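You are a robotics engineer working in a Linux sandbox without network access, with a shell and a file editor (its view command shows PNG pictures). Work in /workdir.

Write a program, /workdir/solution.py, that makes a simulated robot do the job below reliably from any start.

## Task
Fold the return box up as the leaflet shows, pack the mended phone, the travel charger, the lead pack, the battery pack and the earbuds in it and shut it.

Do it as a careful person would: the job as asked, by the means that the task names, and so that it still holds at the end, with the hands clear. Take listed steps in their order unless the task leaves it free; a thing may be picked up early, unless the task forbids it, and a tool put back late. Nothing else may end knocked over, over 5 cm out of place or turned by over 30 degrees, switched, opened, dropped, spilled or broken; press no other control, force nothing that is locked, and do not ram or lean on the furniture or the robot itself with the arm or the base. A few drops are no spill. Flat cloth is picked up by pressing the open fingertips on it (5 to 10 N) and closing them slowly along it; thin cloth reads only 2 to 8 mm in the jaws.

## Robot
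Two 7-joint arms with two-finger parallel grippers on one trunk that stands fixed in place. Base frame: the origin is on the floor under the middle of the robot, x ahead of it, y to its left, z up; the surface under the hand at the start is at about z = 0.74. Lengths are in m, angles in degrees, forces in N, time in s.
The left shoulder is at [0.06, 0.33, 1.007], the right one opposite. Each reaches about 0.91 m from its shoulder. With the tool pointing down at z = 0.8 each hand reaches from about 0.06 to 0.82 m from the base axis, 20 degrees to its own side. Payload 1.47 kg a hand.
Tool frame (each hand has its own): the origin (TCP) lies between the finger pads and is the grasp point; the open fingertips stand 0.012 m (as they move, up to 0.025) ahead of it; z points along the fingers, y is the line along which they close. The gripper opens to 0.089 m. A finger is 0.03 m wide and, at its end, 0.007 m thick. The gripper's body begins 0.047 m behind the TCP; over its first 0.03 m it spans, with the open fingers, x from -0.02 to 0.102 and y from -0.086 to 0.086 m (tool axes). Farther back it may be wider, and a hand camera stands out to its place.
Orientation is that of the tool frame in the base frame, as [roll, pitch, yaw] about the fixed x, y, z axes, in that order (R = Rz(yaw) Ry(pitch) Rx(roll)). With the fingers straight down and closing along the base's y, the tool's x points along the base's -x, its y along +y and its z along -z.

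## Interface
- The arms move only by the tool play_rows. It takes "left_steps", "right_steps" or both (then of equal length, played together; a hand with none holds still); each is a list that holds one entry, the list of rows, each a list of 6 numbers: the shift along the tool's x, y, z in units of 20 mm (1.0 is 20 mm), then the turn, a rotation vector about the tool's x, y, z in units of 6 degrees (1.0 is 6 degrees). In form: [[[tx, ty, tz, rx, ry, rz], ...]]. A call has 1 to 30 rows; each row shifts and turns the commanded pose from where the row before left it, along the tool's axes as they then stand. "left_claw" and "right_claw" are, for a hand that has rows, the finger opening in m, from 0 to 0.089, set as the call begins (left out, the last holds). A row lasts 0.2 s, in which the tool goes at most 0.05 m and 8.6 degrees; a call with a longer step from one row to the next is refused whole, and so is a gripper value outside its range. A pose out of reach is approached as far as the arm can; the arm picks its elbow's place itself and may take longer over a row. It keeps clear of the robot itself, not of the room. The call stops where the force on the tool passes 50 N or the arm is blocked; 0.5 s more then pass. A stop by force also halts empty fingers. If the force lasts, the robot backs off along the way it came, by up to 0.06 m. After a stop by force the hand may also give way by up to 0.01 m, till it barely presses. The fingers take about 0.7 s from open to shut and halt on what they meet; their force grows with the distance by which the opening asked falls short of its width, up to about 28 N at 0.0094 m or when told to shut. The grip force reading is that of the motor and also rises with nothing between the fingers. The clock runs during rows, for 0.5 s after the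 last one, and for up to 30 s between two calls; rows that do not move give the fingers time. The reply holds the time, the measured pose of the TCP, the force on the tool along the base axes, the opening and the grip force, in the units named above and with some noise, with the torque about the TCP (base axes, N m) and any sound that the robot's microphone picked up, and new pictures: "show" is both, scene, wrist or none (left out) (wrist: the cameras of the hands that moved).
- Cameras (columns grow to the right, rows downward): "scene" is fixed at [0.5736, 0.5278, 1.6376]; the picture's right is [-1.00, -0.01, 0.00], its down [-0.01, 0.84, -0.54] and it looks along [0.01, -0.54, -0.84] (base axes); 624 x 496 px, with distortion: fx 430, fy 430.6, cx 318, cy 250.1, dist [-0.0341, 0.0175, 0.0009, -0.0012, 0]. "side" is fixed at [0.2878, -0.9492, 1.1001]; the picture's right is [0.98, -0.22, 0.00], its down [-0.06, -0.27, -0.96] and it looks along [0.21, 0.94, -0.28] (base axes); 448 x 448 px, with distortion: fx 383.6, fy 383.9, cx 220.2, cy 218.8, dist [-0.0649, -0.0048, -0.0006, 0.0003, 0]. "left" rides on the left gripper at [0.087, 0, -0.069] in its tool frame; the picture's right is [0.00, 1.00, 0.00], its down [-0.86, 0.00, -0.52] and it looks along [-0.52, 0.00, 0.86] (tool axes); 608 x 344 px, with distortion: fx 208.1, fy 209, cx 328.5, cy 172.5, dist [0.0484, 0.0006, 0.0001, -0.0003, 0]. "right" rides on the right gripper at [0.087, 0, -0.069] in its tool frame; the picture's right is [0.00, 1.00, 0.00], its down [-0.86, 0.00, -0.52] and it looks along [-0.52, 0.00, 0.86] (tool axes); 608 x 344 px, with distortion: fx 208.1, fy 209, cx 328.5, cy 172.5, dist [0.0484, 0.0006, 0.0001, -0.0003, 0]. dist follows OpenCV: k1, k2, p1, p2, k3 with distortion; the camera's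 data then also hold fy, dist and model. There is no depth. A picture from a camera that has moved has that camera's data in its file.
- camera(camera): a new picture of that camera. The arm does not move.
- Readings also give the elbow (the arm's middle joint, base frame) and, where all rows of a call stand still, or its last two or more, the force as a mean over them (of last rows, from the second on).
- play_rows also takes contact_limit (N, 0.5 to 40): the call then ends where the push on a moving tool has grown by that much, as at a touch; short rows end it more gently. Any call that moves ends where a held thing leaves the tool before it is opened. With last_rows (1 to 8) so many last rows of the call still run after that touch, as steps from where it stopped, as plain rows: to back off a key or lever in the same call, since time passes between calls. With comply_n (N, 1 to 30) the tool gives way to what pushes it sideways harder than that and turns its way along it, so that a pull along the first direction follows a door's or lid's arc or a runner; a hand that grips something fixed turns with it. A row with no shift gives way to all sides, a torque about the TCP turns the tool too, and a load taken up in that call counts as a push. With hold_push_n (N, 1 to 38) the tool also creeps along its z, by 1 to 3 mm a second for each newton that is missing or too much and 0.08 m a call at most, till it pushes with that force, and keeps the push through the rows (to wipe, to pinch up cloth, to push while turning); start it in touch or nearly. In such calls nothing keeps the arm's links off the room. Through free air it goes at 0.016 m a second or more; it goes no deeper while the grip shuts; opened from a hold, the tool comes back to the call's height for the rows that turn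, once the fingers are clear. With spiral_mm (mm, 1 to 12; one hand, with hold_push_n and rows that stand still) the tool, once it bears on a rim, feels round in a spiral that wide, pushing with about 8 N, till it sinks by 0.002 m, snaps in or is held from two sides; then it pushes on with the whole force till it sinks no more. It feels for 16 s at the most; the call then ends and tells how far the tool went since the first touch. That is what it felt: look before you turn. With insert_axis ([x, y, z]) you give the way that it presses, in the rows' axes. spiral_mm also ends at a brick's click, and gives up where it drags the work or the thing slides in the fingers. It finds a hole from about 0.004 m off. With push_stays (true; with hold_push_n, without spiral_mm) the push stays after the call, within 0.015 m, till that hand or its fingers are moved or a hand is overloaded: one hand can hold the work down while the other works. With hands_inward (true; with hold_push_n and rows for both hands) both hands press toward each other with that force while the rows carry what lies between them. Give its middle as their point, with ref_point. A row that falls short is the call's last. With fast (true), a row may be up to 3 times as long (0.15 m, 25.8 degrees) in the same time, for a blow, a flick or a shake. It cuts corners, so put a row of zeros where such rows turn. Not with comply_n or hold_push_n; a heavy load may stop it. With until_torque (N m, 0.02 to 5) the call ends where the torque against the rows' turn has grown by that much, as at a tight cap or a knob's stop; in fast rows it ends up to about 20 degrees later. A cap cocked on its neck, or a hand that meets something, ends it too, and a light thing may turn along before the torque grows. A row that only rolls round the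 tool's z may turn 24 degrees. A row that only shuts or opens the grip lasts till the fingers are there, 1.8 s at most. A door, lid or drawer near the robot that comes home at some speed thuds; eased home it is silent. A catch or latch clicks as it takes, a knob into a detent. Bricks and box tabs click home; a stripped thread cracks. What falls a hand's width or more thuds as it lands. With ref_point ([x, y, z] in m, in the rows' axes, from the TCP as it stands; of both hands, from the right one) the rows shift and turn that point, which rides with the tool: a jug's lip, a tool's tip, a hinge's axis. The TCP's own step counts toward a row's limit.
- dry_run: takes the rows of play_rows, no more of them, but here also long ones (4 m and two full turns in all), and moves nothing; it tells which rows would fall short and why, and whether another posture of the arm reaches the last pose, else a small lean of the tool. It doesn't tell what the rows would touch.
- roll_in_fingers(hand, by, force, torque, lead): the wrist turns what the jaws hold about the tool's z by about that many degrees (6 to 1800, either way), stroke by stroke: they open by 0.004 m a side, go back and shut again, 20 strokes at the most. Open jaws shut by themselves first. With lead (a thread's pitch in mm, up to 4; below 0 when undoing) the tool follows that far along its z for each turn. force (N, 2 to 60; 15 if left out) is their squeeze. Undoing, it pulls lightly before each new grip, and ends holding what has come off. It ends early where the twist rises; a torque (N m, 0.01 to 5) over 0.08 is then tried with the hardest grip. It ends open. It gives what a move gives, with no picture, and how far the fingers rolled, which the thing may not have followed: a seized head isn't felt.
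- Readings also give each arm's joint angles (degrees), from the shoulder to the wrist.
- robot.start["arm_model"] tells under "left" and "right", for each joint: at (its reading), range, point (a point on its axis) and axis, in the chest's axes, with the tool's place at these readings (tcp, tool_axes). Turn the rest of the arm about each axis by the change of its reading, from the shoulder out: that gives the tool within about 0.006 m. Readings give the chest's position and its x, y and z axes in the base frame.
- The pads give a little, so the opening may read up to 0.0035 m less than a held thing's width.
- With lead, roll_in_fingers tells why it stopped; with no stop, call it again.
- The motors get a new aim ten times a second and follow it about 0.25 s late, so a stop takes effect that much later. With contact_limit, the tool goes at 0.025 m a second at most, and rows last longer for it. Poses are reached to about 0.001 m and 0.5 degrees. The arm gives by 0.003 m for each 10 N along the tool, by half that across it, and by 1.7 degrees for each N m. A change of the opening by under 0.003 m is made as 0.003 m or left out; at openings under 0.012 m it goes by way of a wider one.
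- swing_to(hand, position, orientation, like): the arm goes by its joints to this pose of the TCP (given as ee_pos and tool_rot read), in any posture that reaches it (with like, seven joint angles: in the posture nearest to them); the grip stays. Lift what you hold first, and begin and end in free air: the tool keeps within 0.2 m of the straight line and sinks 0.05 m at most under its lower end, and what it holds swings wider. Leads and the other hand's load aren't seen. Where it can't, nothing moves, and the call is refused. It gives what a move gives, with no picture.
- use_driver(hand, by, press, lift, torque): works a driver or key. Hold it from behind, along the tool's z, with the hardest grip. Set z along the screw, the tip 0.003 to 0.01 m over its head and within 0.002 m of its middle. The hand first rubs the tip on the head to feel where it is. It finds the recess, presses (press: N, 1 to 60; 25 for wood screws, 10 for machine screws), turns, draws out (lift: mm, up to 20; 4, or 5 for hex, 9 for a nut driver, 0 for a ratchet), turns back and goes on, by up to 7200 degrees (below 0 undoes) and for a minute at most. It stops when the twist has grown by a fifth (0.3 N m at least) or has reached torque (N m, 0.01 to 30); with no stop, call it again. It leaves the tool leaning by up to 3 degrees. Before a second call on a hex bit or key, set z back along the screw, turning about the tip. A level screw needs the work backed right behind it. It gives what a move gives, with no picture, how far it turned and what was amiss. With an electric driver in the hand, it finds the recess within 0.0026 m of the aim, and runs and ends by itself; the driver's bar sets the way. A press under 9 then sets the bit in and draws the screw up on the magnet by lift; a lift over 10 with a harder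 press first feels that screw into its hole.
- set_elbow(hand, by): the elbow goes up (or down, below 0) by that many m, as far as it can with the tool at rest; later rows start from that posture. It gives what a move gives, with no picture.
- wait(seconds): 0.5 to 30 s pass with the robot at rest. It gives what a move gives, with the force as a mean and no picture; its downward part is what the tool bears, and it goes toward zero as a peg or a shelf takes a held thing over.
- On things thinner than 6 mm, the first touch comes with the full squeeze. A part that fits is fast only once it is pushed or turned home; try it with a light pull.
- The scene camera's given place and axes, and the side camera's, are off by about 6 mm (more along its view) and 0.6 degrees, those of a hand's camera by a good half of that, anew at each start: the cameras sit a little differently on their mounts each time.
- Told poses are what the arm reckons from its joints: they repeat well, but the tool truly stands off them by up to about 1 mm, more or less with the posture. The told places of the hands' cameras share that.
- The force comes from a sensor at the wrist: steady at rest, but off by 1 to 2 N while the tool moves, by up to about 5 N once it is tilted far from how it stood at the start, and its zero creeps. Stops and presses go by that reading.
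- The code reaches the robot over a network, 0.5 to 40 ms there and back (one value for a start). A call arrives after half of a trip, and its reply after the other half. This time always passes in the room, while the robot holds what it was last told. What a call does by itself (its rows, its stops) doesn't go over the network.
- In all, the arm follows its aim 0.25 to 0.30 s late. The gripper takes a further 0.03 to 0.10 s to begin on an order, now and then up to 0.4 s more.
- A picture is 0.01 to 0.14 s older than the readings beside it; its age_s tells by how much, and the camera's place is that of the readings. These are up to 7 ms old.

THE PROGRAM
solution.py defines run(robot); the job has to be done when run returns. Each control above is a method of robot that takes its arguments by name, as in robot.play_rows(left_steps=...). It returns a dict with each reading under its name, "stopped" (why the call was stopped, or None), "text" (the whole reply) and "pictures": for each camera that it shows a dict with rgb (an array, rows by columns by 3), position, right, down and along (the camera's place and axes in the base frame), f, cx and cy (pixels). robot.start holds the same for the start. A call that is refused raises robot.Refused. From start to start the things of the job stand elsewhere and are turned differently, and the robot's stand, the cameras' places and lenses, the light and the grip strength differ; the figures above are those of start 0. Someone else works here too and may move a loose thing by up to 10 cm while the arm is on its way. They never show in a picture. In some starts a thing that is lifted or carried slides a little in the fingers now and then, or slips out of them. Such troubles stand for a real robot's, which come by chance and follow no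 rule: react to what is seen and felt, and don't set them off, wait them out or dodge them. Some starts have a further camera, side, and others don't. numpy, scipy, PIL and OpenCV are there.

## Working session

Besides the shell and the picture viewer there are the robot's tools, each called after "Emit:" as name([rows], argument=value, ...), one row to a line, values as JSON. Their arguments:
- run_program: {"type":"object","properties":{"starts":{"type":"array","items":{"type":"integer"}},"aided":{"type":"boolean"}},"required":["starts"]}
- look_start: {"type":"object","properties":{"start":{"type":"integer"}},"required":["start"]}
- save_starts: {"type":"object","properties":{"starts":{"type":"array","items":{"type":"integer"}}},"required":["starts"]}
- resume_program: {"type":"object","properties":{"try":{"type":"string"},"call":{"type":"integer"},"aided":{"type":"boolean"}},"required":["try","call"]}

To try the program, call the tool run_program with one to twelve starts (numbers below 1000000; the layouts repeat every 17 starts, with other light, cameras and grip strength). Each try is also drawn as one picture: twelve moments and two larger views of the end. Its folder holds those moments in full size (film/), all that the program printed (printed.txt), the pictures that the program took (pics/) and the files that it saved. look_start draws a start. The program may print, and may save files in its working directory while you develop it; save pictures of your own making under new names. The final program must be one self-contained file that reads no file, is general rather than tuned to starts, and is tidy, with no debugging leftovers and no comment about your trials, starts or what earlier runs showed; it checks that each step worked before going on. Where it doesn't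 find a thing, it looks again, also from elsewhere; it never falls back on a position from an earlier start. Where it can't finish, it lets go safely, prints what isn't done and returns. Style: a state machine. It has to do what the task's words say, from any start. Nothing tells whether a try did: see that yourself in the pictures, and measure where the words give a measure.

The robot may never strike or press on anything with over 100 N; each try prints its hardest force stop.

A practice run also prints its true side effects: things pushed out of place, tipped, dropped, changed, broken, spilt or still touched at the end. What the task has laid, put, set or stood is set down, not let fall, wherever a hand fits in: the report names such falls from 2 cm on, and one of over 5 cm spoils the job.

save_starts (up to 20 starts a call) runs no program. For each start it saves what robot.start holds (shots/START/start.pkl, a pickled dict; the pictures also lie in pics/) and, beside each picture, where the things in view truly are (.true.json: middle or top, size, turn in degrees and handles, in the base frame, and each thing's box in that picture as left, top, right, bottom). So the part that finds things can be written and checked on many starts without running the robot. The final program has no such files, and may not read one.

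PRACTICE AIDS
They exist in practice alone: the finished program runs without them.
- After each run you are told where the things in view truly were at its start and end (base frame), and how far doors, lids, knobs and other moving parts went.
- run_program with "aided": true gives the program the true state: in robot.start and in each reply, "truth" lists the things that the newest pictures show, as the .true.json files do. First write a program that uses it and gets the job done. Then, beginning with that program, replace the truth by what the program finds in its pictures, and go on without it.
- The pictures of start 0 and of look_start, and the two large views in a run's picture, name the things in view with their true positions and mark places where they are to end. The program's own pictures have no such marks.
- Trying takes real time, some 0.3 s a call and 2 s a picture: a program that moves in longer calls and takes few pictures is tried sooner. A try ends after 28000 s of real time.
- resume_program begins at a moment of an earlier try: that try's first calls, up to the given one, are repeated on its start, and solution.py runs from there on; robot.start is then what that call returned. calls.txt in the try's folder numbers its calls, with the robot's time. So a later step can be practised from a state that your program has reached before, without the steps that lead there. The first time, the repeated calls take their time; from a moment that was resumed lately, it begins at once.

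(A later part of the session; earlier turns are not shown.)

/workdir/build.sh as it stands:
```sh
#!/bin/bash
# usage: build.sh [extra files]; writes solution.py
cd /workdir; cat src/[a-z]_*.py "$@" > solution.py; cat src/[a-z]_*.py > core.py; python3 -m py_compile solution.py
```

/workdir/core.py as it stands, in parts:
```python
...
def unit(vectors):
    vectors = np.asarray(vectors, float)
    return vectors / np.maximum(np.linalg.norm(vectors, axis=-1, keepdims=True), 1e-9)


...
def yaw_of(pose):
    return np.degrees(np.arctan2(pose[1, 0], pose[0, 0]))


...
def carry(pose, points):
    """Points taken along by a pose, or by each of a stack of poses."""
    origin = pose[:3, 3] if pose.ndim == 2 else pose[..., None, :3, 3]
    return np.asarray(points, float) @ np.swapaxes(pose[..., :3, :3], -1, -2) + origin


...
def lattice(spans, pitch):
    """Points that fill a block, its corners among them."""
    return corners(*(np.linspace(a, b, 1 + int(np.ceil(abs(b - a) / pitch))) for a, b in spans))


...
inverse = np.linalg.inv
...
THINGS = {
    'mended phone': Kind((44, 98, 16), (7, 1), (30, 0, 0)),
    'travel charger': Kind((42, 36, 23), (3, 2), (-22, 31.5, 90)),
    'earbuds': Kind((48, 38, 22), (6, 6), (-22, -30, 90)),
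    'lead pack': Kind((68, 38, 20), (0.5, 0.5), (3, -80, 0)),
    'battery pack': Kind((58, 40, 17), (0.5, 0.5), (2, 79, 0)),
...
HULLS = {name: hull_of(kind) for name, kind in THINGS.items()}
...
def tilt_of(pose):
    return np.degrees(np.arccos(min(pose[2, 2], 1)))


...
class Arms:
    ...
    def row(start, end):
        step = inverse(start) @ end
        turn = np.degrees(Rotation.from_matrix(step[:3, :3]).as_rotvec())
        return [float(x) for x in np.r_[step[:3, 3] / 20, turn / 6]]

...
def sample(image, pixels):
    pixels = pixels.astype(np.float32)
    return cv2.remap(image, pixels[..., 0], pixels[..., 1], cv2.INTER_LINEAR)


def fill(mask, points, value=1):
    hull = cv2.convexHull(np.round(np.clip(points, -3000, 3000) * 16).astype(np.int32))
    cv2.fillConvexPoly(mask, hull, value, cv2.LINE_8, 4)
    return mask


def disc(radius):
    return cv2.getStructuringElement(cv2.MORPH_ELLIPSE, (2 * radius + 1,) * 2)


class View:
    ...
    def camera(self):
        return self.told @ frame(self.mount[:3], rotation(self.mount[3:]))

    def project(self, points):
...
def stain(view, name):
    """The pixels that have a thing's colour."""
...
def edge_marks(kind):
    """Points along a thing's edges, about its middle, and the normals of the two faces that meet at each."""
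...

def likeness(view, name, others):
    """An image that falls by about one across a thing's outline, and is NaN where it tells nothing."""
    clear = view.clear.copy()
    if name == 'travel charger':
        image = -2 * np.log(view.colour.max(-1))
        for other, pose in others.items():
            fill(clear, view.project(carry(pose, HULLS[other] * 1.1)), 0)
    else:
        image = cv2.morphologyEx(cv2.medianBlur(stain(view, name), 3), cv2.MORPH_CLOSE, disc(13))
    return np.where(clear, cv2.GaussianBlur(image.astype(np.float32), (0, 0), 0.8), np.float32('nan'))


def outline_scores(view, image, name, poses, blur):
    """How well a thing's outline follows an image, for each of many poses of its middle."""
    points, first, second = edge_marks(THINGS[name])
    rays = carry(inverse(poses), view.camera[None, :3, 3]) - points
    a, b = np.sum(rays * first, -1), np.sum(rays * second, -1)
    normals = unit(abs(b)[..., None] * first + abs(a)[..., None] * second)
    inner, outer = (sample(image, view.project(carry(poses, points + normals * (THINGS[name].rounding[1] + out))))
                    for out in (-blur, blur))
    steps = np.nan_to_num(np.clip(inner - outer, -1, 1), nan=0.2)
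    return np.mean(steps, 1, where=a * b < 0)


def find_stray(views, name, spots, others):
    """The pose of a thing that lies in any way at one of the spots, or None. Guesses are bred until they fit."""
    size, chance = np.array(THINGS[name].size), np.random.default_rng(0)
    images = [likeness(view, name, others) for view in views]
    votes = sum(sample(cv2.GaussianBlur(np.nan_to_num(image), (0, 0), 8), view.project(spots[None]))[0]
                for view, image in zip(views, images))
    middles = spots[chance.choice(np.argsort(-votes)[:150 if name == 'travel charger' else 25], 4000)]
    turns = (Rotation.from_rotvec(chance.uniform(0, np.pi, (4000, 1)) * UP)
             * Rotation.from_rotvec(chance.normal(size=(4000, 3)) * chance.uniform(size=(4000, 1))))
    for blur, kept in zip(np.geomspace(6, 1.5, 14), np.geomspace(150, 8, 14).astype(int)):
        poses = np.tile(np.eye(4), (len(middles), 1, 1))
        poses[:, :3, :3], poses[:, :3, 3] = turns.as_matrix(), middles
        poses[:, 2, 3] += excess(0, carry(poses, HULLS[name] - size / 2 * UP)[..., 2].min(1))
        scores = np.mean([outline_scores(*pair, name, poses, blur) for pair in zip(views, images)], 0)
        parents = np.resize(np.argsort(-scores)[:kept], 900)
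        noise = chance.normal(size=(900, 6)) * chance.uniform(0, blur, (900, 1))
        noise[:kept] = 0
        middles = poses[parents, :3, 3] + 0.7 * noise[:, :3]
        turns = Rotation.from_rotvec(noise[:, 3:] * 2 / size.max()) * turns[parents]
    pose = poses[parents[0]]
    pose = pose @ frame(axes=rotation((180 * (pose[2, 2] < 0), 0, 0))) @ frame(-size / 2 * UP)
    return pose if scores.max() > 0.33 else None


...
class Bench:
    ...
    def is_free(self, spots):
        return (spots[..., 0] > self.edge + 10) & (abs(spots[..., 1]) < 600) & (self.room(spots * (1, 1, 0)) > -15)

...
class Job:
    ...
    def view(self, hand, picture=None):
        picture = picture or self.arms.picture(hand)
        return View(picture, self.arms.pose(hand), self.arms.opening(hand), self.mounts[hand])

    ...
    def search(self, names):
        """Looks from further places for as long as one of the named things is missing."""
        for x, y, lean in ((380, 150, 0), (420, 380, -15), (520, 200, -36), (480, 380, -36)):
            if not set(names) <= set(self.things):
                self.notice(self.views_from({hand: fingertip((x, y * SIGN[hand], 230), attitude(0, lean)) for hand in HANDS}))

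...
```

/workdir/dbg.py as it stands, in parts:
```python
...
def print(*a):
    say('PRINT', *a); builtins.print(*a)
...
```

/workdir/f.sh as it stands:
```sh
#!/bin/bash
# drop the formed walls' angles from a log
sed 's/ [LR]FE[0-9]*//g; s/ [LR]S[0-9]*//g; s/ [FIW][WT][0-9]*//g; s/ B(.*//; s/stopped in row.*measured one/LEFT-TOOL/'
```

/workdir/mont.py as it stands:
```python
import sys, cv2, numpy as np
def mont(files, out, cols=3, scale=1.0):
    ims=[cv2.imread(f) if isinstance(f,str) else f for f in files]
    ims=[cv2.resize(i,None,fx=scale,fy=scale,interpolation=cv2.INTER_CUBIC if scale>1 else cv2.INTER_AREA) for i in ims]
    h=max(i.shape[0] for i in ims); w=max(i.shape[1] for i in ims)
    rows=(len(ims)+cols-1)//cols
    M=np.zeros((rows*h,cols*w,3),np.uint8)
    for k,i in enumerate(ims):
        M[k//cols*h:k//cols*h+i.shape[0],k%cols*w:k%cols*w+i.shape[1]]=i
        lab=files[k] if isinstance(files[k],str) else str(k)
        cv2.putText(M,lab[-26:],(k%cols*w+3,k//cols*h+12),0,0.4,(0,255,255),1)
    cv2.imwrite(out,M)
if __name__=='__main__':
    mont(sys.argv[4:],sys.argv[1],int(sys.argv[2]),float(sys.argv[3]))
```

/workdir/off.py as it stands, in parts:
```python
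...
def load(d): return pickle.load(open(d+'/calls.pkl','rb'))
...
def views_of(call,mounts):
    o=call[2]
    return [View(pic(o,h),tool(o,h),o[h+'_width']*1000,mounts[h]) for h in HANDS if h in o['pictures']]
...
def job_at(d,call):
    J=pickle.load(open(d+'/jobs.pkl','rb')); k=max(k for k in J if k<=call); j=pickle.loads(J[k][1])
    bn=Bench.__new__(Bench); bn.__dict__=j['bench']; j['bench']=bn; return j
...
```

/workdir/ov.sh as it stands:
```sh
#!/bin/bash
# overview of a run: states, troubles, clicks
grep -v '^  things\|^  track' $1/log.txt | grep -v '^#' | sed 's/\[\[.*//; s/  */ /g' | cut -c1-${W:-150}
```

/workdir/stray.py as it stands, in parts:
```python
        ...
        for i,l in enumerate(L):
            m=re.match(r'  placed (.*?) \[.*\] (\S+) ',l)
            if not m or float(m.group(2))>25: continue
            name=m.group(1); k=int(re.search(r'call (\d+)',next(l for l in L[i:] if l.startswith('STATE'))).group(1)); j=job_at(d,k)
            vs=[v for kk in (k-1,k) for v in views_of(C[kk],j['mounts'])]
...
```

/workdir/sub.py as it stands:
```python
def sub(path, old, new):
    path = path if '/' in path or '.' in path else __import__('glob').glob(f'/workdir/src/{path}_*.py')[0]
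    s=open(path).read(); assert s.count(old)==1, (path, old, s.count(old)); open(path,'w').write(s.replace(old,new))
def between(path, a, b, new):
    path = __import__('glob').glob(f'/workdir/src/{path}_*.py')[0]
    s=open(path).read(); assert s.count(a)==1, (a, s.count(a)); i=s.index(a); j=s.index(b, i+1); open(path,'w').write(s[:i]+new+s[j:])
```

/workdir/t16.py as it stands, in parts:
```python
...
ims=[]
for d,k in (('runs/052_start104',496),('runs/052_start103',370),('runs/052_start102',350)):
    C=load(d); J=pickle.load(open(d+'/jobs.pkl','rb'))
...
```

```bash
cd /workdir && W=170 ./ov.sh runs/055_start108 | grep -v "^STATE\|locate" | head -120
```

```text
 plan mended phone 10 left 44 60 [720. 300. 15.9] [-74. -0. -0.] [470.3 29. 15.9] [-74. -0. -0.]
 DROP mended phone [35. 39. 84.]
PRINT PACK (packing): dropped on purpose
 stray mended phone 2 at [35. 37. 11.] tilt 0 e[-0. -1. 6.] dyaw 1 tilt 11
 stray mended phone 6 at [35. 37. 11.] tilt 0 e[-1. 0. -0.] dyaw -0 tilt 7
 plan mended phone 19 right 44 60.0 [462.7 66.2 13.8] [104. 7. 2.] [ 560. -380. 13.8] [104. 0. -0.]
 placed mended phone [ 2.9 -418. -2. ] 418.9 2 tilt 0
 stray mended phone 2 at [ 3. -418. 8.] tilt 0 NONE
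 stray mended phone 6 at [ 3. -418. 8.] tilt 0 NONE
 plan mended phone 8 right 44 60 [ 557.3 -382.3 13.2] [103. -0. -0.] [470. 28.8 15.8] [106. -0. -0.]
 DROP mended phone [ 18. -145. 84.]
PRINT PACK (packing): dropped on purpose
 stray mended phone 2 at [ 13. -164. 8.] tilt 0 e[ 3. 15. 38.] dyaw -36 tilt 52
 stray mended phone 6 at [ 13. -164. 8.] tilt 0 e[-4. 1. 3.] dyaw 0 tilt 3
 plan mended phone 8 right 44 60.0 [ 495.4 -129.8 18.1] [108. -2. -1.] [ 560. -380. 18.1] [108. -1. 3.]
 placed mended phone [ 5. -421.7 3. ] 422.4 3 tilt 0
 stray mended phone 2 at [ 5. -422. 8.] tilt 0 NONE
 stray mended phone 6 at [ 5. -422. 8.] tilt 0 NONE
 plan mended phone 7 right 44 60 [ 559.5 -383.6 17.9] [108. -0. -0.] [469.2 30.9 15.6] [106. -0. -0.]
 placed mended phone [28.2 0.2 0. ] 1.9 0 tilt 0
 stray mended phone 2 at [28. 0. 11.] tilt 0 e[-1. -1. 0.] dyaw 0 tilt 9
 plan travel charger 4 left 42 58 [471.3 279.1 83.1] [-7. -0. -0.] [410.8 47.3 105.4] [15. -0. -0.]
 DROP travel charger [ 32. 122. 85.]
PRINT PACK (packing): dropped on purpose
 stray travel charger 2 at [ 87. 150. 18.] tilt 90 e[-1. -0. 1.] dyaw 2 tilt 90
 stray travel charger 6 at [ 87. 150. 18.] tilt 90 e[-1. -1. 0.] dyaw -1 tilt 90
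 plan travel charger 8 left 42 58.0 [ 485.5 178. -175.4] [95. 0. 0.] [ 460. 280. -175.5] [ 94. 3. -35.]
 placed travel charger [ 85.5 238. -11. ] 232.8 79 tilt 0
 stray travel charger 2 at [ 86. 238. 11.] tilt 0 e[-1. -1. 1.] dyaw 2 tilt 1
 stray travel charger 6 at [ 86. 238. 11.] tilt 0 e[-1. 0. 1.] dyaw 0 tilt 0
 plan travel charger 4 left 42 58 [ 460.8 275.1 -175.6] [-86. -0. -0.] [410.9 47.2 105.7] [-164. -0. -0.]
 DROP travel charger [ 25. 141. 85.]
PRINT PACK (packing): dropped on purpose
 stray travel charger 2 at [ 90. 181. 11.] tilt 180 e[-1. -0. 1.] dyaw -1 tilt 1
 stray travel charger 6 at [ 90. 181. 11.] tilt 180 e[-1. -0. 1.] dyaw 1 tilt 0
 plan travel charger 4 left 42 58 [479.7 220.5 3.1] [93. -0. -0.] [411.2 47.3 105.5] [-164. -0. -0.]
 placed travel charger [-22.8 30.9 90. ] 0.9 0 tilt 180
 stray travel charger 2 at [-23. 31. 14.] tilt 180 e[-28. -8. 16.] dyaw -40 tilt 65
 stray travel charger 6 at [-23. 31. 14.] tilt 180 e[-5. -2. 6.] dyaw 88 tilt 7
 plan travel charger 7 left 36 52.0 [404.7 45.7 12.7] [12. 1. -5.] [420. 280. 12.7] [13. -5. -1.]
 placed travel charger [ 55.7 254.2 88. ] 235.9 2 tilt 180
 stray travel charger 2 at [ 56. 254. 11.] tilt 180 e[ 0. -2. 3.] dyaw 2 tilt 6
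 stray travel charger 6 at [ 56. 254. 11.] tilt 180 e[-1. -1. 0.] dyaw 0 tilt 0
 plan travel charger 3 left 42 58 [427.9 282.2 103.1] [13. -0. -0.] [410.9 47.2 105.5] [16. -0. -0.]
 placed travel charger [-21.3 32.6 90. ] 1.3 0 tilt 180
 stray travel charger 2 at [-21. 33. 14.] tilt 180 e[-27. -17. 16.] dyaw 37 tilt 55
 stray travel charger 6 at [-21. 33. 14.] tilt 180 e[-5. -2. 4.] dyaw 85 tilt 6
 plan travel charger 7 left 36 52.0 [408.4 48.1 10.1] [10. 0. -3.] [420. 280. 10.1] [10. 6. 1.]
 placed travel charger [ 52. 252.1 86. ] 232.7 4 tilt 180
 stray travel charger 2 at [ 52. 252. 11.] tilt 180 e[-0. -1. 2.] dyaw 1 tilt 4
 stray travel charger 6 at [ 52. 252. 11.] tilt 180 e[-1. -0. 1.] dyaw 0 tilt 0
 plan travel charger 3 left 42 58 [424.7 280. 101.1] [11. -0. -0.] [411.1 47.3 105.5] [16. -0. -0.]
 placed travel charger [-21.8 30.7 90. ] 0.8 0 tilt 180
 stray travel charger 2 at [-22. 31. 14.] tilt 180 e[-20. -23. 25.] dyaw 39 tilt 58
 stray travel charger 6 at [-22. 31. 14.] tilt 180 e[-5. -1. 5.] dyaw 88 tilt 6
 plan travel charger 7 left 36 52.0 [405.7 46.4 12.6] [12. 1. -4.] [420. 280. 12.6] [13. -4. -1.]
 placed travel charger [ 52.8 255. 88. ] 235.7 2 tilt 180
 stray travel charger 2 at [ 53. 255. 11.] tilt 180 e[-0. -1. 1.] dyaw 2 tilt 2
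 stray travel charger 6 at [ 53. 255. 11.] tilt 180 e[-1. -1. 1.] dyaw 1 tilt 1
 plan travel charger 3 left 42 58 [425.1 282.3 104.1] [14. -0. -0.] [411. 47.5 105.5] [15. -0. -0.]
 placed travel charger [-19.6 31.1 90. ] 2.4 0 tilt 180
 stray travel charger 2 at [-20. 31. 14.] tilt 180 e[-23. -26. 20.] dyaw 19 tilt 66
 stray travel charger 6 at [-20. 31. 14.] tilt 180 e[-5. -1. 8.] dyaw 88 tilt 18
 plan travel charger 9 left 36 52.0 [407.5 50. 13.3] [ 12. 3. -16.] [420. 280. 13.3] [13. -5. -1.]
PRINT RETRIEVE (packing): the travel charger is not between the fingers
 stray travel charger 2 at [-20. 56. 14.] tilt 180 e[-27. -23. 14.] dyaw -41 tilt 66
 stray travel charger 6 at [-20. 56. 14.] tilt 180 e[-6. -1. 4.] dyaw 83 tilt 5
 plan travel charger 7 left 36 52.0 [401.8 71.4 4.8] [ 5. 0. -4.] [420. 280. 4.8] [5. 3. 0.]
 placed travel charger [ 54.7 254.5 79. ] 235.8 11 tilt 180
 stray travel charger 2 at [ 55. 255. 11.] tilt 180 e[-1. -1. 1.] dyaw 2 tilt 1
 stray travel charger 6 at [ 55. 255. 11.] tilt 180 e[-1. -1. 1.] dyaw 1 tilt 0
 plan travel charger 3 left 42 58 [426.7 282.2 94.9] [ 5. -0. -0.] [411. 47.7 105.5] [16. -0. -0.]
 placed travel charger [-20.6 31.4 91. ] 1.4 1 tilt 180
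 stray travel charger 2 at [-21. 31. 14.] tilt 180 e[-28. -18. 14.] dyaw -24 tilt 67
 stray travel charger 6 at [-21. 31. 14.] tilt 180 e[-6. -1. 6.] dyaw 88 tilt 6
 plan travel charger 7 left 36 52.0 [ 406.5 47.8 -165.5] [14. 1. -5.] [ 420. 280. -165.5] [14. -3. -1.]
 placed travel charger [ 53. 251.9 89. ] 232.8 1 tilt 174
 stray travel charger 2 at [ 53. 252. 14.] tilt 174 e[-1. 0. -2.] dyaw 1 tilt 1
 stray travel charger 6 at [ 53. 252. 14.] tilt 174 e[-2. 1. -3.] dyaw 1 tilt 0
 plan travel charger 3 left 42 58 [425.5 280.7 105. ] [15. -0. -0.] [410.9 47.6 105.4] [15. -0. -0.]
 placed travel charger [-21.5 31.7 90. ] 0.5 0 tilt 180
 stray travel charger 2 at [-22. 32. 14.] tilt 180 e[-20. -21. 24.] dyaw 28 tilt 63
 stray travel charger 6 at [-22. 32. 14.] tilt 180 e[-5. -2. 4.] dyaw 87 tilt 6
 plan travel charger 7 left 36 52.0 [406. 47.3 11.8] [12. 1. -5.] [420. 280. 11.8] [12. -2. -0.]
 placed travel charger [ 51.1 252.4 87. ] 232.7 3 tilt 180
 stray travel charger 2 at [ 51. 252. 11.] tilt 180 e[-1. -1. 1.] dyaw 2 tilt 2
 stray travel charger 6 at [ 51. 252. 11.] tilt 180 e[-1. 0. 1.] dyaw -0 tilt 0
 plan travel charger 3 left 42 58 [423.7 280.1 101.8] [12. -0. -0.] [410.7 47.6 105.5] [16. -0. -0.]
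 placed travel charger [-20.6 31.4 91. ] 1.4 1 tilt 180
 stray travel charger 2 at [-21. 31. 14.] tilt 180 e[-24. -22. 20.] dyaw 29 tilt 67
 stray travel charger 6 at [-21. 31. 14.] tilt 180 e[-12. -13. 44.] dyaw 82 tilt 59
 plan travel charger 9 left 36 52.0 [410.1 38.2 8.2] [14. 1. -4.] [420. 280. 7.8] [ 9. 35. 4.]
PRINT RETRIEVE (packing): the travel charger is not between the fingers
 stray travel charger 2 at [-21. 31. 14.] tilt 180 e[-19. -25. 29.] dyaw 46 tilt 59
 stray travel charger 6 at [-21. 31. 14.] tilt 180 e[-5. -2. 5.] dyaw 88 tilt 10
 plan travel charger 8 left 36 52.0 [406.4 47.3 14. ] [13. 2. -8.] [420. 280. 14.] [14. -5. -1.]
 placed travel charger [ 51.6 254.3 88. ] 234.7 2 tilt 180
 stray travel charger 2 at [ 52. 254. 11.] tilt 180 e[-1. -1. 1.] dyaw 1 tilt 2
 stray travel charger 6 at [ 52. 254. 11.] tilt 180 e[-2. 0. 1.] dyaw 1 tilt 0
 plan travel charger 3 left 42 58 [423.3 282.2 103.6] [14. -0. -0.] [410.9 47.4 105.5] [15. -0. -0.]
 placed travel charger [-22.5 31.9 90. ] 0.7 0 tilt 180
 stray travel charger 2 at [-23. 32. 14.] tilt 180 e[-22. -26. 16.] dyaw 18 tilt 67
 stray travel charger 6 at [-23. 32. 14.] tilt 180 e[-5. -2. 5.] dyaw 88 tilt 8
 plan travel charger 7 left 36 52.0 [405.1 47.4 12.5] [12. 1. -6.] [420. 280. 12.5] [13. -5. -1.]
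 placed travel charger [ 52. 252.1 87. ] 232.7 3 tilt 173
 stray travel charger 2 at [ 52. 252. 15.] tilt 173 e[ 0. -1. -3.] dyaw 1 tilt 0
 stray travel charger 6 at [ 52. 252. 15.] tilt 173 e[ 0. -1. -4.] dyaw 1 tilt 0
 plan travel charger 3 left 42 58 [426.2 279.3 103.2] [13. -0. -0.] [410.7 47.4 105.4] [15. -0. -0.]
 placed travel charger [-21.5 31.7 90. ] 0.5 0 tilt 180
 stray travel charger 2 at [-22. 32. 14.] tilt 180 e[-20. -27. 24.] dyaw -74 tilt 62
 stray travel charger 6 at [-22. 32. 14.] tilt 180 e[-5. -1. 4.] dyaw 83 tilt 9
 plan travel charger 6 left 36 52.0 [408.9 47.2 7.9] [ 8. -0. 0.] [420. 280. 7.9] [8. 9. 1.]
 placed travel charger [ 51.3 253.3 83. ] 233.7 7 tilt 180
 stray travel charger 2 at [ 51. 253. 11.] tilt 180 e[-0. -1. 1.] dyaw 2 tilt 0
 stray travel charger 6 at [ 51. 253. 11.] tilt 180 e[-1. -1. 0.] dyaw 0 tilt 0
 plan travel charger 3 left 42 58 [424.4 280.4 98.1] [ 8. -0. -0.] [410.9 47.6 105.5] [15. -0. -0.]
 placed travel charger [-21.5 31.7 91. ] 0.5 1 tilt 180
 stray travel charger 2 at [-22. 32. 14.] tilt 180 e[-28. -19. 13.] dyaw 38 tilt 55
 stray travel charger 6 at [-22. 32. 14.] tilt 180 e[-16. -6. 39.] dyaw -24 tilt 65
 plan travel charger 19 left 23 39.0 [406.4 45. 81.5] [104. 25. 6.] [440. 280. -70.5] [-31. -31. -52.]
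```

```bash
cd /workdir && W=170 ./ov.sh runs/055_start108 | grep -v "^STATE\|locate" | grep -n "earb" | head -14; cat > t26.py <<'E'
from off import *
import core, sys
def cases(d):
    C=load(d); base=int(open(d+'/base.txt').read()); S=pickle.load(open(d+'/strays.pkl','rb'))
    for k,n,name,spots,others in S:
        j=job_at(d,k+base); ks=[i for i in range(k+1) if C[i][0]=='camera'][-n:]
        yield k,name,(lambda ks=ks,j=j:[v for i in ks for v in views_of(C[i],j['mounts'])]),spots,others,C[k],j,n
def show(vs,name,call,P,R=45,z=3,extra=None):
    c=np.array(call[3][name]['centre'])*1000-(0,0,740); row=[]
    for v in vs:
        p=v.project(c); M=np.float32([[z,0,(R-p[0])*z],[0,z,(R-p[1])*z]])
        im=np.clip((v.colour*np.array([150,115,75])/255)**0.7*255,0,255).astype(np.uint8)[...,::-1].copy() if extra is None else extra(v)
        im=cv2.warpAffine(im,M,(2*R*z,2*R*z),flags=cv2.INTER_CUBIC)
        if P is not None:
            px=(v.project(carry(P,HULLS[name]))-p+R)*z
            cv2.polylines(im,[cv2.convexHull(px.round().astype(np.int32))],True,(0,255,0),1)
        row.append(im)
    while len(row)<6: row.append(0*row[0])
    return np.hstack(row[:6])
if __name__=='__main__':
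    d=sys.argv[1]; want=list(map(int,sys.argv[2:])); rows=[]
    for i,(k,name,vs,spots,others,call,j,n) in enumerate(cases(d)):
        if not want: print(i,k,name[:4],n,end=' | ')
        if i in want:
            vs=vs(); rows.append(show(vs,name,call,find_stray(vs,name,spots,others)))
    if rows: cv2.imwrite('v/a.png',np.vstack(rows))
E
python t26.py runs/055_start108
```

```text
148: plan earbuds 5 right 48 64 [ 465.8 -315. 13.8] [-76. -0. -0.] [427.6 -11.2 105.6] [16. -0. -0.]
149: DROP earbuds [-23. -97. 84.]
151: stray earbuds 2 at [-19. -85. 27.] tilt 90 e[-1. 3. 4.] dyaw 58 tilt 86
152: stray earbuds 6 at [-19. -85. 27.] tilt 90 e[-2. -0. 2.] dyaw -33 tilt 90
153: plan earbuds 21 right 38 54.0 [441.4 -53.2 -5.5] [-84. -1. -0.] [ 540. -200. -4.9] [ -6. -35. 3.]
154:PRINT RETRIEVE (packing): the fingers met something on the way down to the earbuds
155: stray earbuds 2 at [-19. -85. 27.] tilt 90 e[-1. 2. 4.] dyaw 64 tilt 87
156: stray earbuds 6 at [-19. -85. 27.] tilt 90 e[-2. 0. 4.] dyaw 33 tilt 86
157: plan earbuds 21 right 38 54.0 [445.1 -74.5 47.3] [-78. -5. -1.] [ 540. -200. 44.1] [-129. -26. -24.]
158:PRINT RETRIEVE (packing): the fingers met something on the way down to the earbuds
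159: stray earbuds 2 at [-19. -85. 27.] tilt 90 e[-0. 3. 5.] dyaw 59 tilt 86
160: stray earbuds 6 at [-19. -85. 27.] tilt 90 e[-1. 0. 3.] dyaw 7 tilt 89
161: plan earbuds 22 right 22 30.0 [446.5 -74.7 21. ] [12. 0. -1.] [ 540. -200. 15.2] [-60. -32. -18.]
162:PRINT RETRIEVE (packing): the fingers met something on the way down to the earbuds
0 20 mend 2 | 1 29 mend 6 | 2 43 mend 2 | 3 52 mend 6 | 4 68 mend 2 | 5 77 mend 6 | 6 91 mend 2 | 7 100 mend 6 | 8 117 mend 2 | 9 133 trav 2 | 10 142 trav 6 | 11 156 trav 2 | 12 165 trav 6 | 13 181 trav 2 | 14 190 trav 6 | 15 208 trav 2 | 16 217 trav 6 | 17 231 trav 2 | 18 240 trav 6 | 19 257 trav 2 | 20 266 trav 6 | 21 280 trav 2 | 22 289 trav 6 | 23 305 trav 2 | 24 314 trav 6 | 25 328 trav 2 | 26 337 trav 6 | 27 353 trav 2 | 28 362 trav 6 | 29 375 trav 2 | 30 384 trav 6 | 31 398 trav 2 | 32 407 trav 6 | 33 423 trav 2 | 34 432 trav 6 | 35 446 trav 2 | 36 455 trav 6 | 37 472 trav 2 | 38 481 trav 6 | 39 495 trav 2 | 40 504 trav 6 | 41 520 trav 2 | 42 529 trav 6 | 43 540 trav 2 | 44 549 trav 6 | 45 563 trav 2 | 46 572 trav 6 | 47 588 trav 2 | 48 597 trav 6 | 49 611 trav 2 | 50 620 trav 6 | 51 637 trav 2 | 52 646 trav 6 | 53 660 trav 2 | 54 669 trav 6 | 55 685 trav 2 | 56 694 trav 6 | 57 705 trav 2 | 58 714 trav 6 | 59 728 trav 2 | 60 737 trav 6 | 61 751 trav 2 | 62 760 trav 6 | 63 777 trav 2 | 64 786 trav 6 | 65 800 trav 2 | 66 809 trav 6 | 67 825 trav 2 | 68 834 trav 6 | 69 845 trav 2 | 70 854 trav 6 | 71 871 earb 2 | 72 880 earb 6 | 73 891 earb 2 | 74 900 earb 6 | 75 911 earb 2 | 76 920 earb 6 | 77 931 earb 2 | 78 940 earb 6 | 79 951 earb 2 | 80 960 earb 6 | 81 971 earb 2 | 82 980 earb 6 | 83 991 earb 2 | 84 1000 earb 6 | 
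```

```bash
cd /workdir && python t26.py runs/055_start108 3 18 40 72; grep -n -B7 "PRINT RETRIEVE (packing): the fingers met" runs/055_start108/log.txt | grep "#" | sed -n 1,5p | ./f.sh | cut -c1-220
```

```text
924-#1105 1683s views_around:1498 R(-114,22,164.7) F(-1,-1,-0) w88.8 | LBE83
927-#1107 1686s hover:1802 L(70,403,220.0) F(1,-0,0) R(-114,21,175.9) F(-1,-0,-0) w88.8 | LBE83
928-#1108 1687s hover:1803 L(70,403,219.8) F(1,-0,0) | LBE83
929-#1109 1691s hover:1804 R(-22,-84,65.6) F(-0,0,0) w53.6 | RLW95 RBE83 BW29
930-#1110 1692s convey:1834 R(-21,-85,50.1) F(-1,1,2) w53.6 stopped in row 2 (right hand): the force on the tool changed by as much as was asked; the commanded pose now lies on the row's line, as far  | RLW95 RBE83 BW29
```

View /workdir/v/a.png

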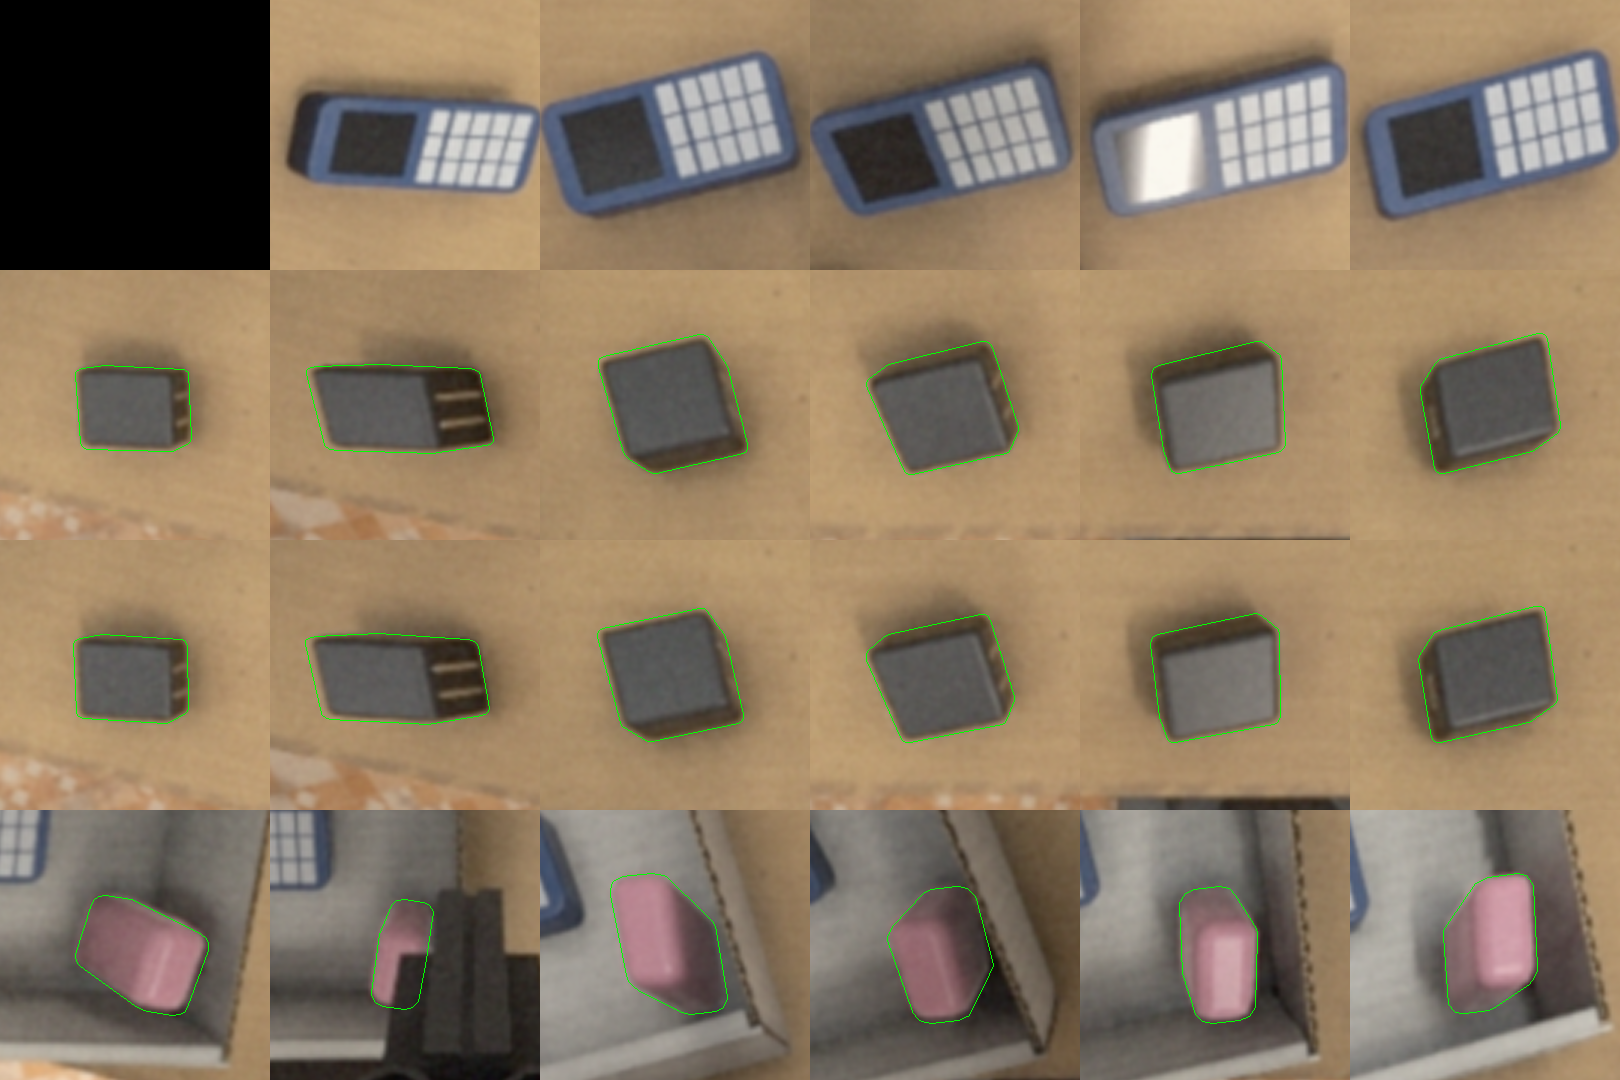

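```bash
cd /workdir && grep -n -B12 "PRINT RETRIEVE (packing): the fingers met" runs/055_start108/log.txt | grep "convey\|plan" | ./f.sh | cut -c1-150 | sed 's/stopped in.*//' ; python - <<'E'
from t26 import *
cs=list(cases('runs/055_start108'))
k,name,vs,spots,others,call,j,n=cs[3]; vs=vs()
print(spots.min(0),spots.max(0),len(spots),call[3][name]['centre'])
rows=[show(vs,name,call,None,R=90,z=1,extra=lambda v: cv2.cvtColor((np.nan_to_num(likeness(v,name,others),nan=0.3)*255).astype(np.uint8),cv2.COLOR_GRAY2BGR)),show(vs,name,call,None,R=90,z=1,extra=lambda v: cv2.cvtColor(stain(v,name)*255,cv2.COLOR_GRAY2BGR))]
cv2.imwrite('v/a.png',np.vstack(rows))
E
```

```text
926-  plan earbuds 21 right 38 54.0 [441.4 -53.2  -5.5] [-84.  -1.  -0.] [ 540.  -200.    -4.9] [ -6. -35.   3.]
930-#1110 1692s convey:1834 R(-21,-85,50.1) F(-1,1,2) w53.6 
947-  plan earbuds 21 right 38 54.0 [445.1 -74.5  47.3] [-78.  -5.  -1.] [ 540.  -200.    44.1] [-129.  -26.  -24.]
951-#1130 1721s convey:1834 R(-23,-84,52.6) F(-2,-0,2) w54.0 
968-  plan earbuds 22 right 22 30.0 [446.5 -74.7  21. ] [12.  0. -1.] [ 540.  -200.    15.2] [-60. -32. -18.]
972-#1150 1749s convey:1834 R(-19,-86,41.3) F(-1,-0,1) w29.6 
989-  plan earbuds 21 right 38 54.0 [445.1 -77.  -68. ] [102.   0.   0.] [ 540.  -200.   -67.7] [112.  13. -32.]
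993-#1170 1778s convey:1834 R(-20,-85,48.7) F(-1,0,1) w54.0 
1010-  plan earbuds 22 right 22 30.0 [ 446.3  -76.6 -163.1] [10.  0. -1.] [ 540.  -200.  -167.7] [-66. -33. -14.]
1014-#1190 1807s convey:1834 R(-20,-85,41.0) F(-1,-0,1) w29.6 
1031-  plan earbuds 22 right 38 54.0 [445.3 -78.4 -92.2] [101.  -1.  -0.] [ 540.  -200.   -92.9] [ 89.  -2. -35.]
1035-#1210 1835s convey:1834 R(-22,-84,50.6) F(-1,0,2) w54.0 
1052-  plan earbuds 21 right 38 54.0 [445.6 -78.5 -99.2] [101.  -0.  -0.] [ 540.  -200.   -99.4] [ 81.  -6. -35.]
1056-#1230 1863s convey:1834 R(-21,-84,50.2) F(-1,-0,1) w54.0 
[ 439.8 -499.6    8. ] [ 679.8 -259.6   64. ] 11664 [0.56, -0.38, 0.748]
```

View /workdir/v/a.png

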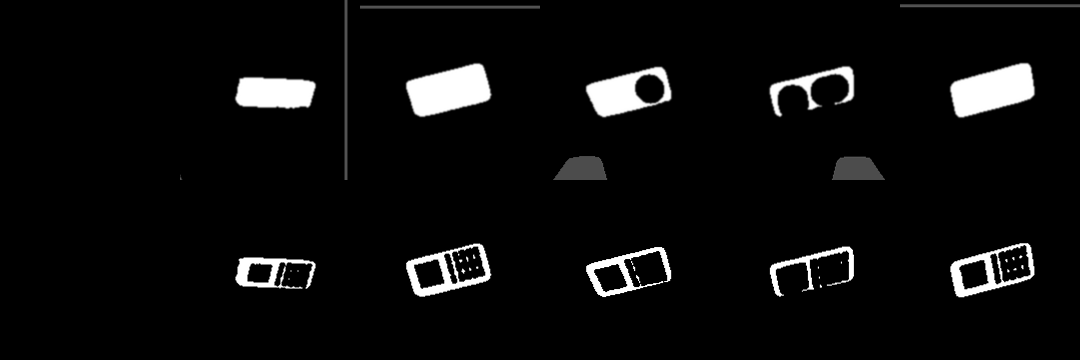

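```bash
cd /workdir && python t26.py runs/055_start108 16 46 32 10
```

```text
(no output)
```

View /workdir/v/a.png

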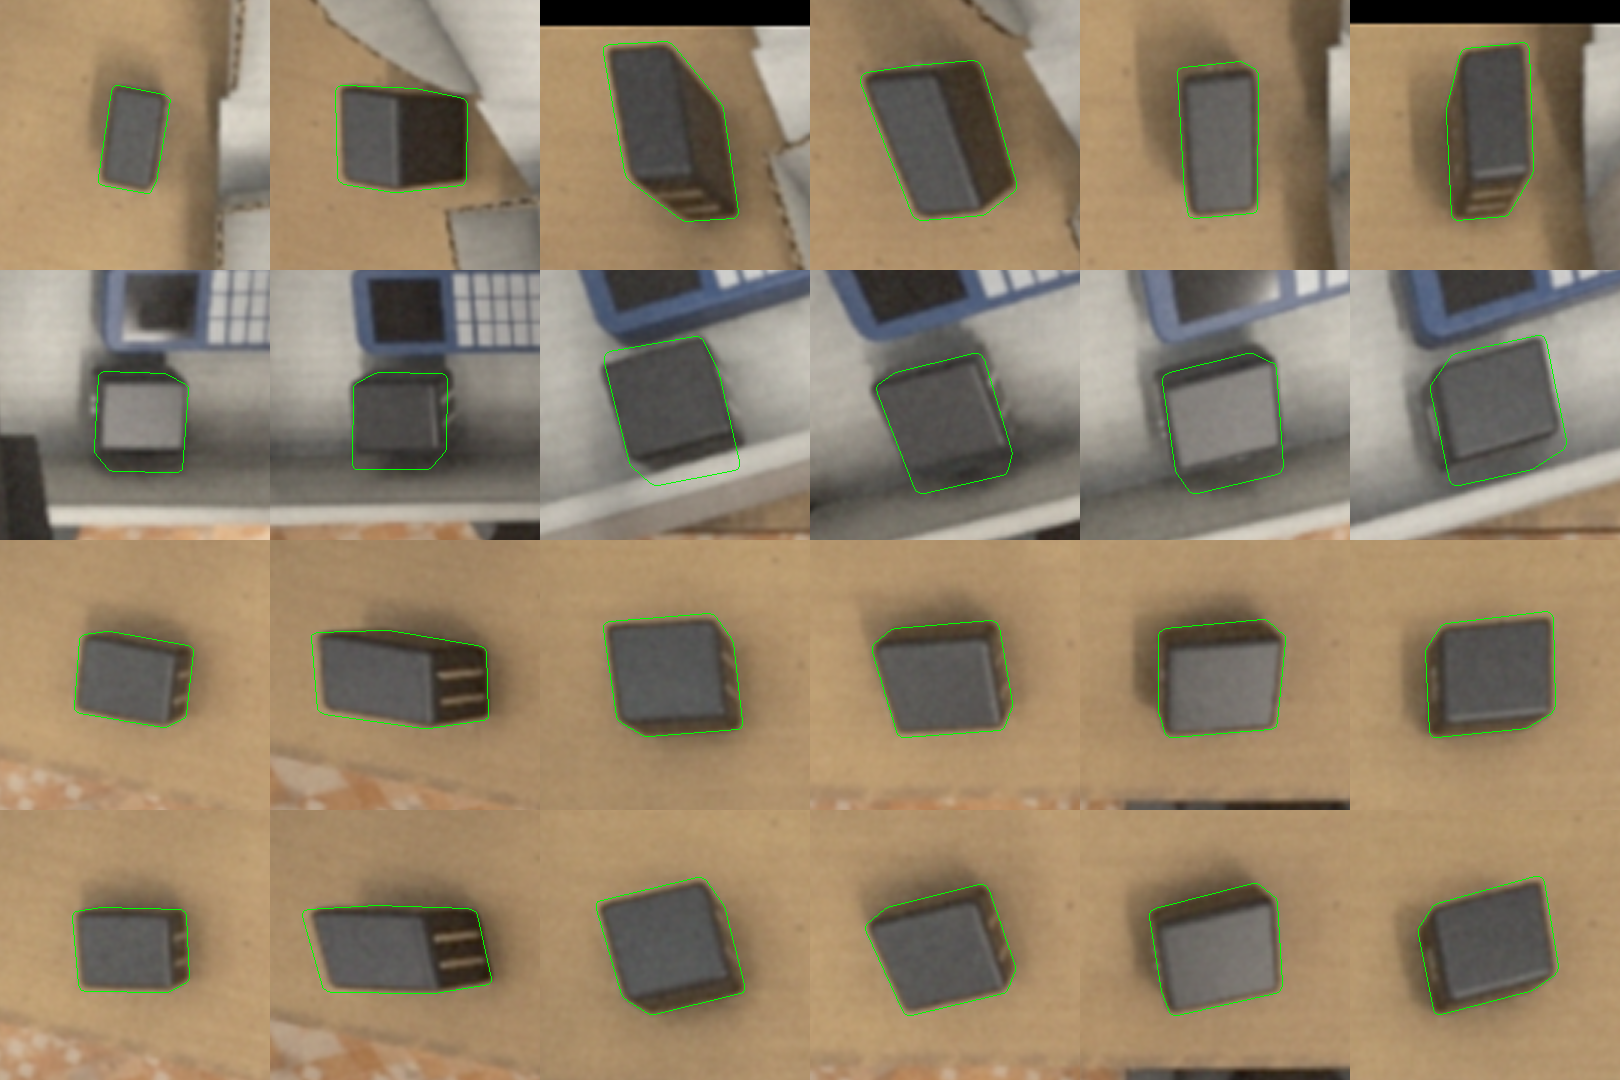

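```bash
cd /workdir && python - <<'E'
from sub import *
between('d','def likeness(','def find_stray(','''def likeness(view, name, others):
    """An image that falls by about one across a thing's outline, and is NaN where it tells nothing."""
    clear = view.clear.copy()
    if name == 'travel charger':
        image = -2 * np.log(view.colour.max(-1))
        for other, pose in others.items():
            fill(clear, view.project(carry(pose, HULLS[other] * 1.1)), 0)
    else:
        image = np.zeros(clear.shape)
        patches = cv2.morphologyEx(cv2.medianBlur(stain(view, name), 3), cv2.MORPH_CLOSE, disc(4))
        for contour in cv2.findContours(patches, cv2.RETR_EXTERNAL, cv2.CHAIN_APPROX_SIMPLE)[0]:
            fill(image, contour)
    return np.where(clear, cv2.GaussianBlur(image, (0, 0), 0.8), np.nan).astype(np.float32)


def outline_scores(view, image, name, poses, blur):
    """How well a thing's outline follows an image, for each of many poses of its middle.

    The charger is as dark as its shadow, or glints, so any step on any of its edges counts.
    """
    points, first, second = edge_marks(THINGS[name])
    rays = carry(inverse(poses), view.camera[None, :3, 3]) - points
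    a, b = np.sum(rays * first, -1, keepdims=True), np.sum(rays * second, -1, keepdims=True)
    normals, on_rim = unit(np.sign(b) * (b * first - a * second)), a * b < 0
    points = points + normals * on_rim * THINGS[name].rounding[1]
    inner, outer = (sample(image, view.project(carry(poses, points + normals * out))) for out in (-blur, blur))
    steps, counted = np.clip(inner - outer, -1, 1), on_rim
    if name == 'travel charger':
        steps, counted = np.where(on_rim[..., 0], np.maximum(steps, -FLIP * steps), abs(steps)).clip(0, CAP) / CAP, np.maximum(a, b) > 0
    return np.mean(np.nan_to_num(steps, nan=0.3), 1, where=counted[..., 0])


FLIP, CAP = 0.7, 0.6


''')
sub('c',"cv2.INTER_LINEAR)","cv2.INTER_LINEAR, borderMode=cv2.BORDER_REPLICATE)")
sub('d',"    return pose if scores.max() > 0.33 else None","    global SCORE; SCORE = scores.max()\n    return pose if scores.max() > 0.33 else None")
E
./build.sh; cat > t27.py <<'E'
from t26 import *
import re
def err(name,call,P):
    if P is None: return 'NONE'
    t=call[3][name]; c=np.array(t['centre'])*1000-(0,0,740); tt=min(t['tilt'],180-t['tilt'])
    return '%s%s/%.0f'%((carry(P,HULLS[name]).mean(0)-c).round().astype(int),'y%.0f'%((yaw_of(P)-t['yaw']+90)%180-90) if tt<40 else '',tilt_of(P)-tt)
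def looks(runs,names):
    for d in runs:
        C=load(d); L=open(d+'/log.txt').read().split('\n')
        for i,l in enumerate(L):
            m=re.match(r'  placed (.*?) \[.*\] (\S+) ',l)
            if not m or float(m.group(2))>25 or m.group(1) not in names: continue
            name=m.group(1); k=int(re.search(r'call (\d+)',next(l for l in L[i:] if l.startswith('STATE'))).group(1)); j=job_at(d,k)
            vs=[v for kk in (k-1,k) for v in views_of(C[kk],j['mounts'])]
            spots=lattice(((-120,120),(-120,120),(8,64)),7)+j['things'][name][:3,3]*(1,1,0)
            yield name,vs,spots[j['bench'].is_free(spots)],{n:p for n,p in j['things'].items() if n!=name},C[k]
if __name__=='__main__':
    cs=list(cases('runs/055_start108'))
    S=[(cs[i][1],cs[i][2](),cs[i][3],cs[i][4],cs[i][5]) for i in (10,12,16,17,18,22,34,46,58,70)]+list(looks(['runs/054_start%d'%s for s in (107,108,111,112,113)]+['runs/053_start109','runs/052_start103'],['travel charger']))
    for core.FLIP,core.CAP in ((0.7,0.6),(1,0.6),(0.5,1),(1,0.35)):
        print(core.FLIP,core.CAP,' '.join(f'{len(vs)}:'+err(name,call,find_stray(vs,name,spots,others))+'(%.2f)'%core.SCORE for name,vs,spots,others,call in S).replace('  ',' '))
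E
python t27.py
```

```text
Traceback (most recent call last):
  File "/workdir/t27.py", line 19, in <module>
    S=[(cs[i][1],cs[i][2](),cs[i][3],cs[i][4],cs[i][5]) for i in (10,12,16,17,18,22,34,46,58,70)]+list(looks(['runs/054_start%d'%s for s in (107,108,111,112,113)]+['runs/053_start109','runs/052_start103'],['travel charger']))
                                                                                                  ~~~~^^^^^^^^^^^^^^^^^^^^^^^^^^^^^^^^^^^^^^^^^^^^^^^^^^^^^^^^^^^^^^^^^^^^^^^^^^^^^^^^^^^^^^^^^^^^^^^^^^^^^^^^^^^^^^^^^^^^^^^^^^^
  File "/workdir/t27.py", line 12, in looks
    if not m or float(m.group(2))>25 or m.group(1) not in names: continue
                ~~~~~^^^^^^^^^^^^
ValueError: could not convert string to float: 'tilt'
```

```bash
cd /workdir && sed -i "s/,'runs\/052_start103'//" t27.py && python t27.py
```

```text
0.7 0.6 6:[-1 -1 0]/-0(0.88) 6:[-2 0 1]y1/0(0.90) 6:[-1 -1 0]y-0/5(0.80) 2:[ 0 -1 0]y1/0(0.97) 6:[-1 -1 0]y1/0(0.91) 6:[-1 0 1]y1/0(0.92) 6:[-1 0 0]y-1/4(0.84) 6:[-1 0 1]y1/0(0.92) 6:[-1 0 1]y2/8(0.80) 6:[-1 -1 0]y-0/4(0.81) 2:[-6 -4 13]y89/37(0.78) 2:[-7 -6 8]y5/25(0.70) 2:[-16 -30 24]y-35/24(0.59) 2:[-17 -25 35]y85/69(0.67) 2:[-104  40  53]y49/89(0.54) 2:[ -7 -30 50]y31/77(0.58)
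1 0.6 6:[-1 -2 2]/-62(0.64) 6:[-1 0 0]y1/0(0.91) 6:[-1 -1 1]y0/2(0.81) 2:[ 0 -2 1]y2/1(0.97) 6:[-1 0 1]y1/1(0.91) 6:[-1 0 1]y1/2(0.91) 6:[-1 0 0]y-0/4(0.85) 6:[-2 0 0]y2/0(0.92) 6:[-1 -1 0]y0/6(0.81) 6:[-1 -1 0]y-0/6(0.82) 2:[-5 -4 13]y90/37(0.79) 2:[-7 -6 8]y4/24(0.74) 2:[-14 -22 23]y48/37(0.62) 2:[-18 -16 33]y34/56(0.74) 2:[-99 43 52]y-0/55(0.51) 2:[ -9 -35 52]y78/65(0.61)
0.5 1 6:[-1 0 0]/-1(0.73) 6:[-2 0 1]y2/0(0.73) 6:[-1 -1 1]y1/1(0.62) 2:[-1 -1 1]y2/1(0.78) 6:[-1 -1 1]y2/0(0.74) 6:[-1 0 1]y1/0(0.75) 6:[-1 0 1]y1/3(0.64) 6:[-2 0 0]y3/0(0.75) 6:[-1 -1 1]y1/2(0.63) 6:[-1 -1 0]y1/4(0.64) 2:[ -5 -11 49]y-85/71(0.43) 2:[ -1 -34 54]y49/60(0.56) 2:[ -8 -20 34]y21/62(0.44) 2:[-20 -10 14]y59/79(0.49) 2:[-99 42 51]y-3/52(0.49) 2:[ -1 -79 60]y45/61(0.49)
1 0.35 6:[-1 -3 2]/-65(0.77) 6:[-2 0 1]y0/0(0.97) 6:[ 1 -1 1]y3/9(0.90) 2:[ 2 -3 4]y-88/8(0.80) 6:[-1 -1 1]y1/1(0.97) 6:[-1 0 1]y1/1(0.97) 6:[-1 0 1]y0/5(0.93) 6:[-2 0 1]y2/0(0.97) 6:[-1 0 1]y3/8(0.91) 6:[-1 0 0]y1/5(0.91) 2:[-9 0 10]y84/46(0.91) 2:[-10 -6  7]y6/30(0.86) 2:[ -6 -37 34]y-45/56(0.79) 2:[-21 -10 13]y43/34(0.86) 2:[-100 -107  54]y21/48(0.63) 2:[ -5 -41 57]y74/65(0.83)
```

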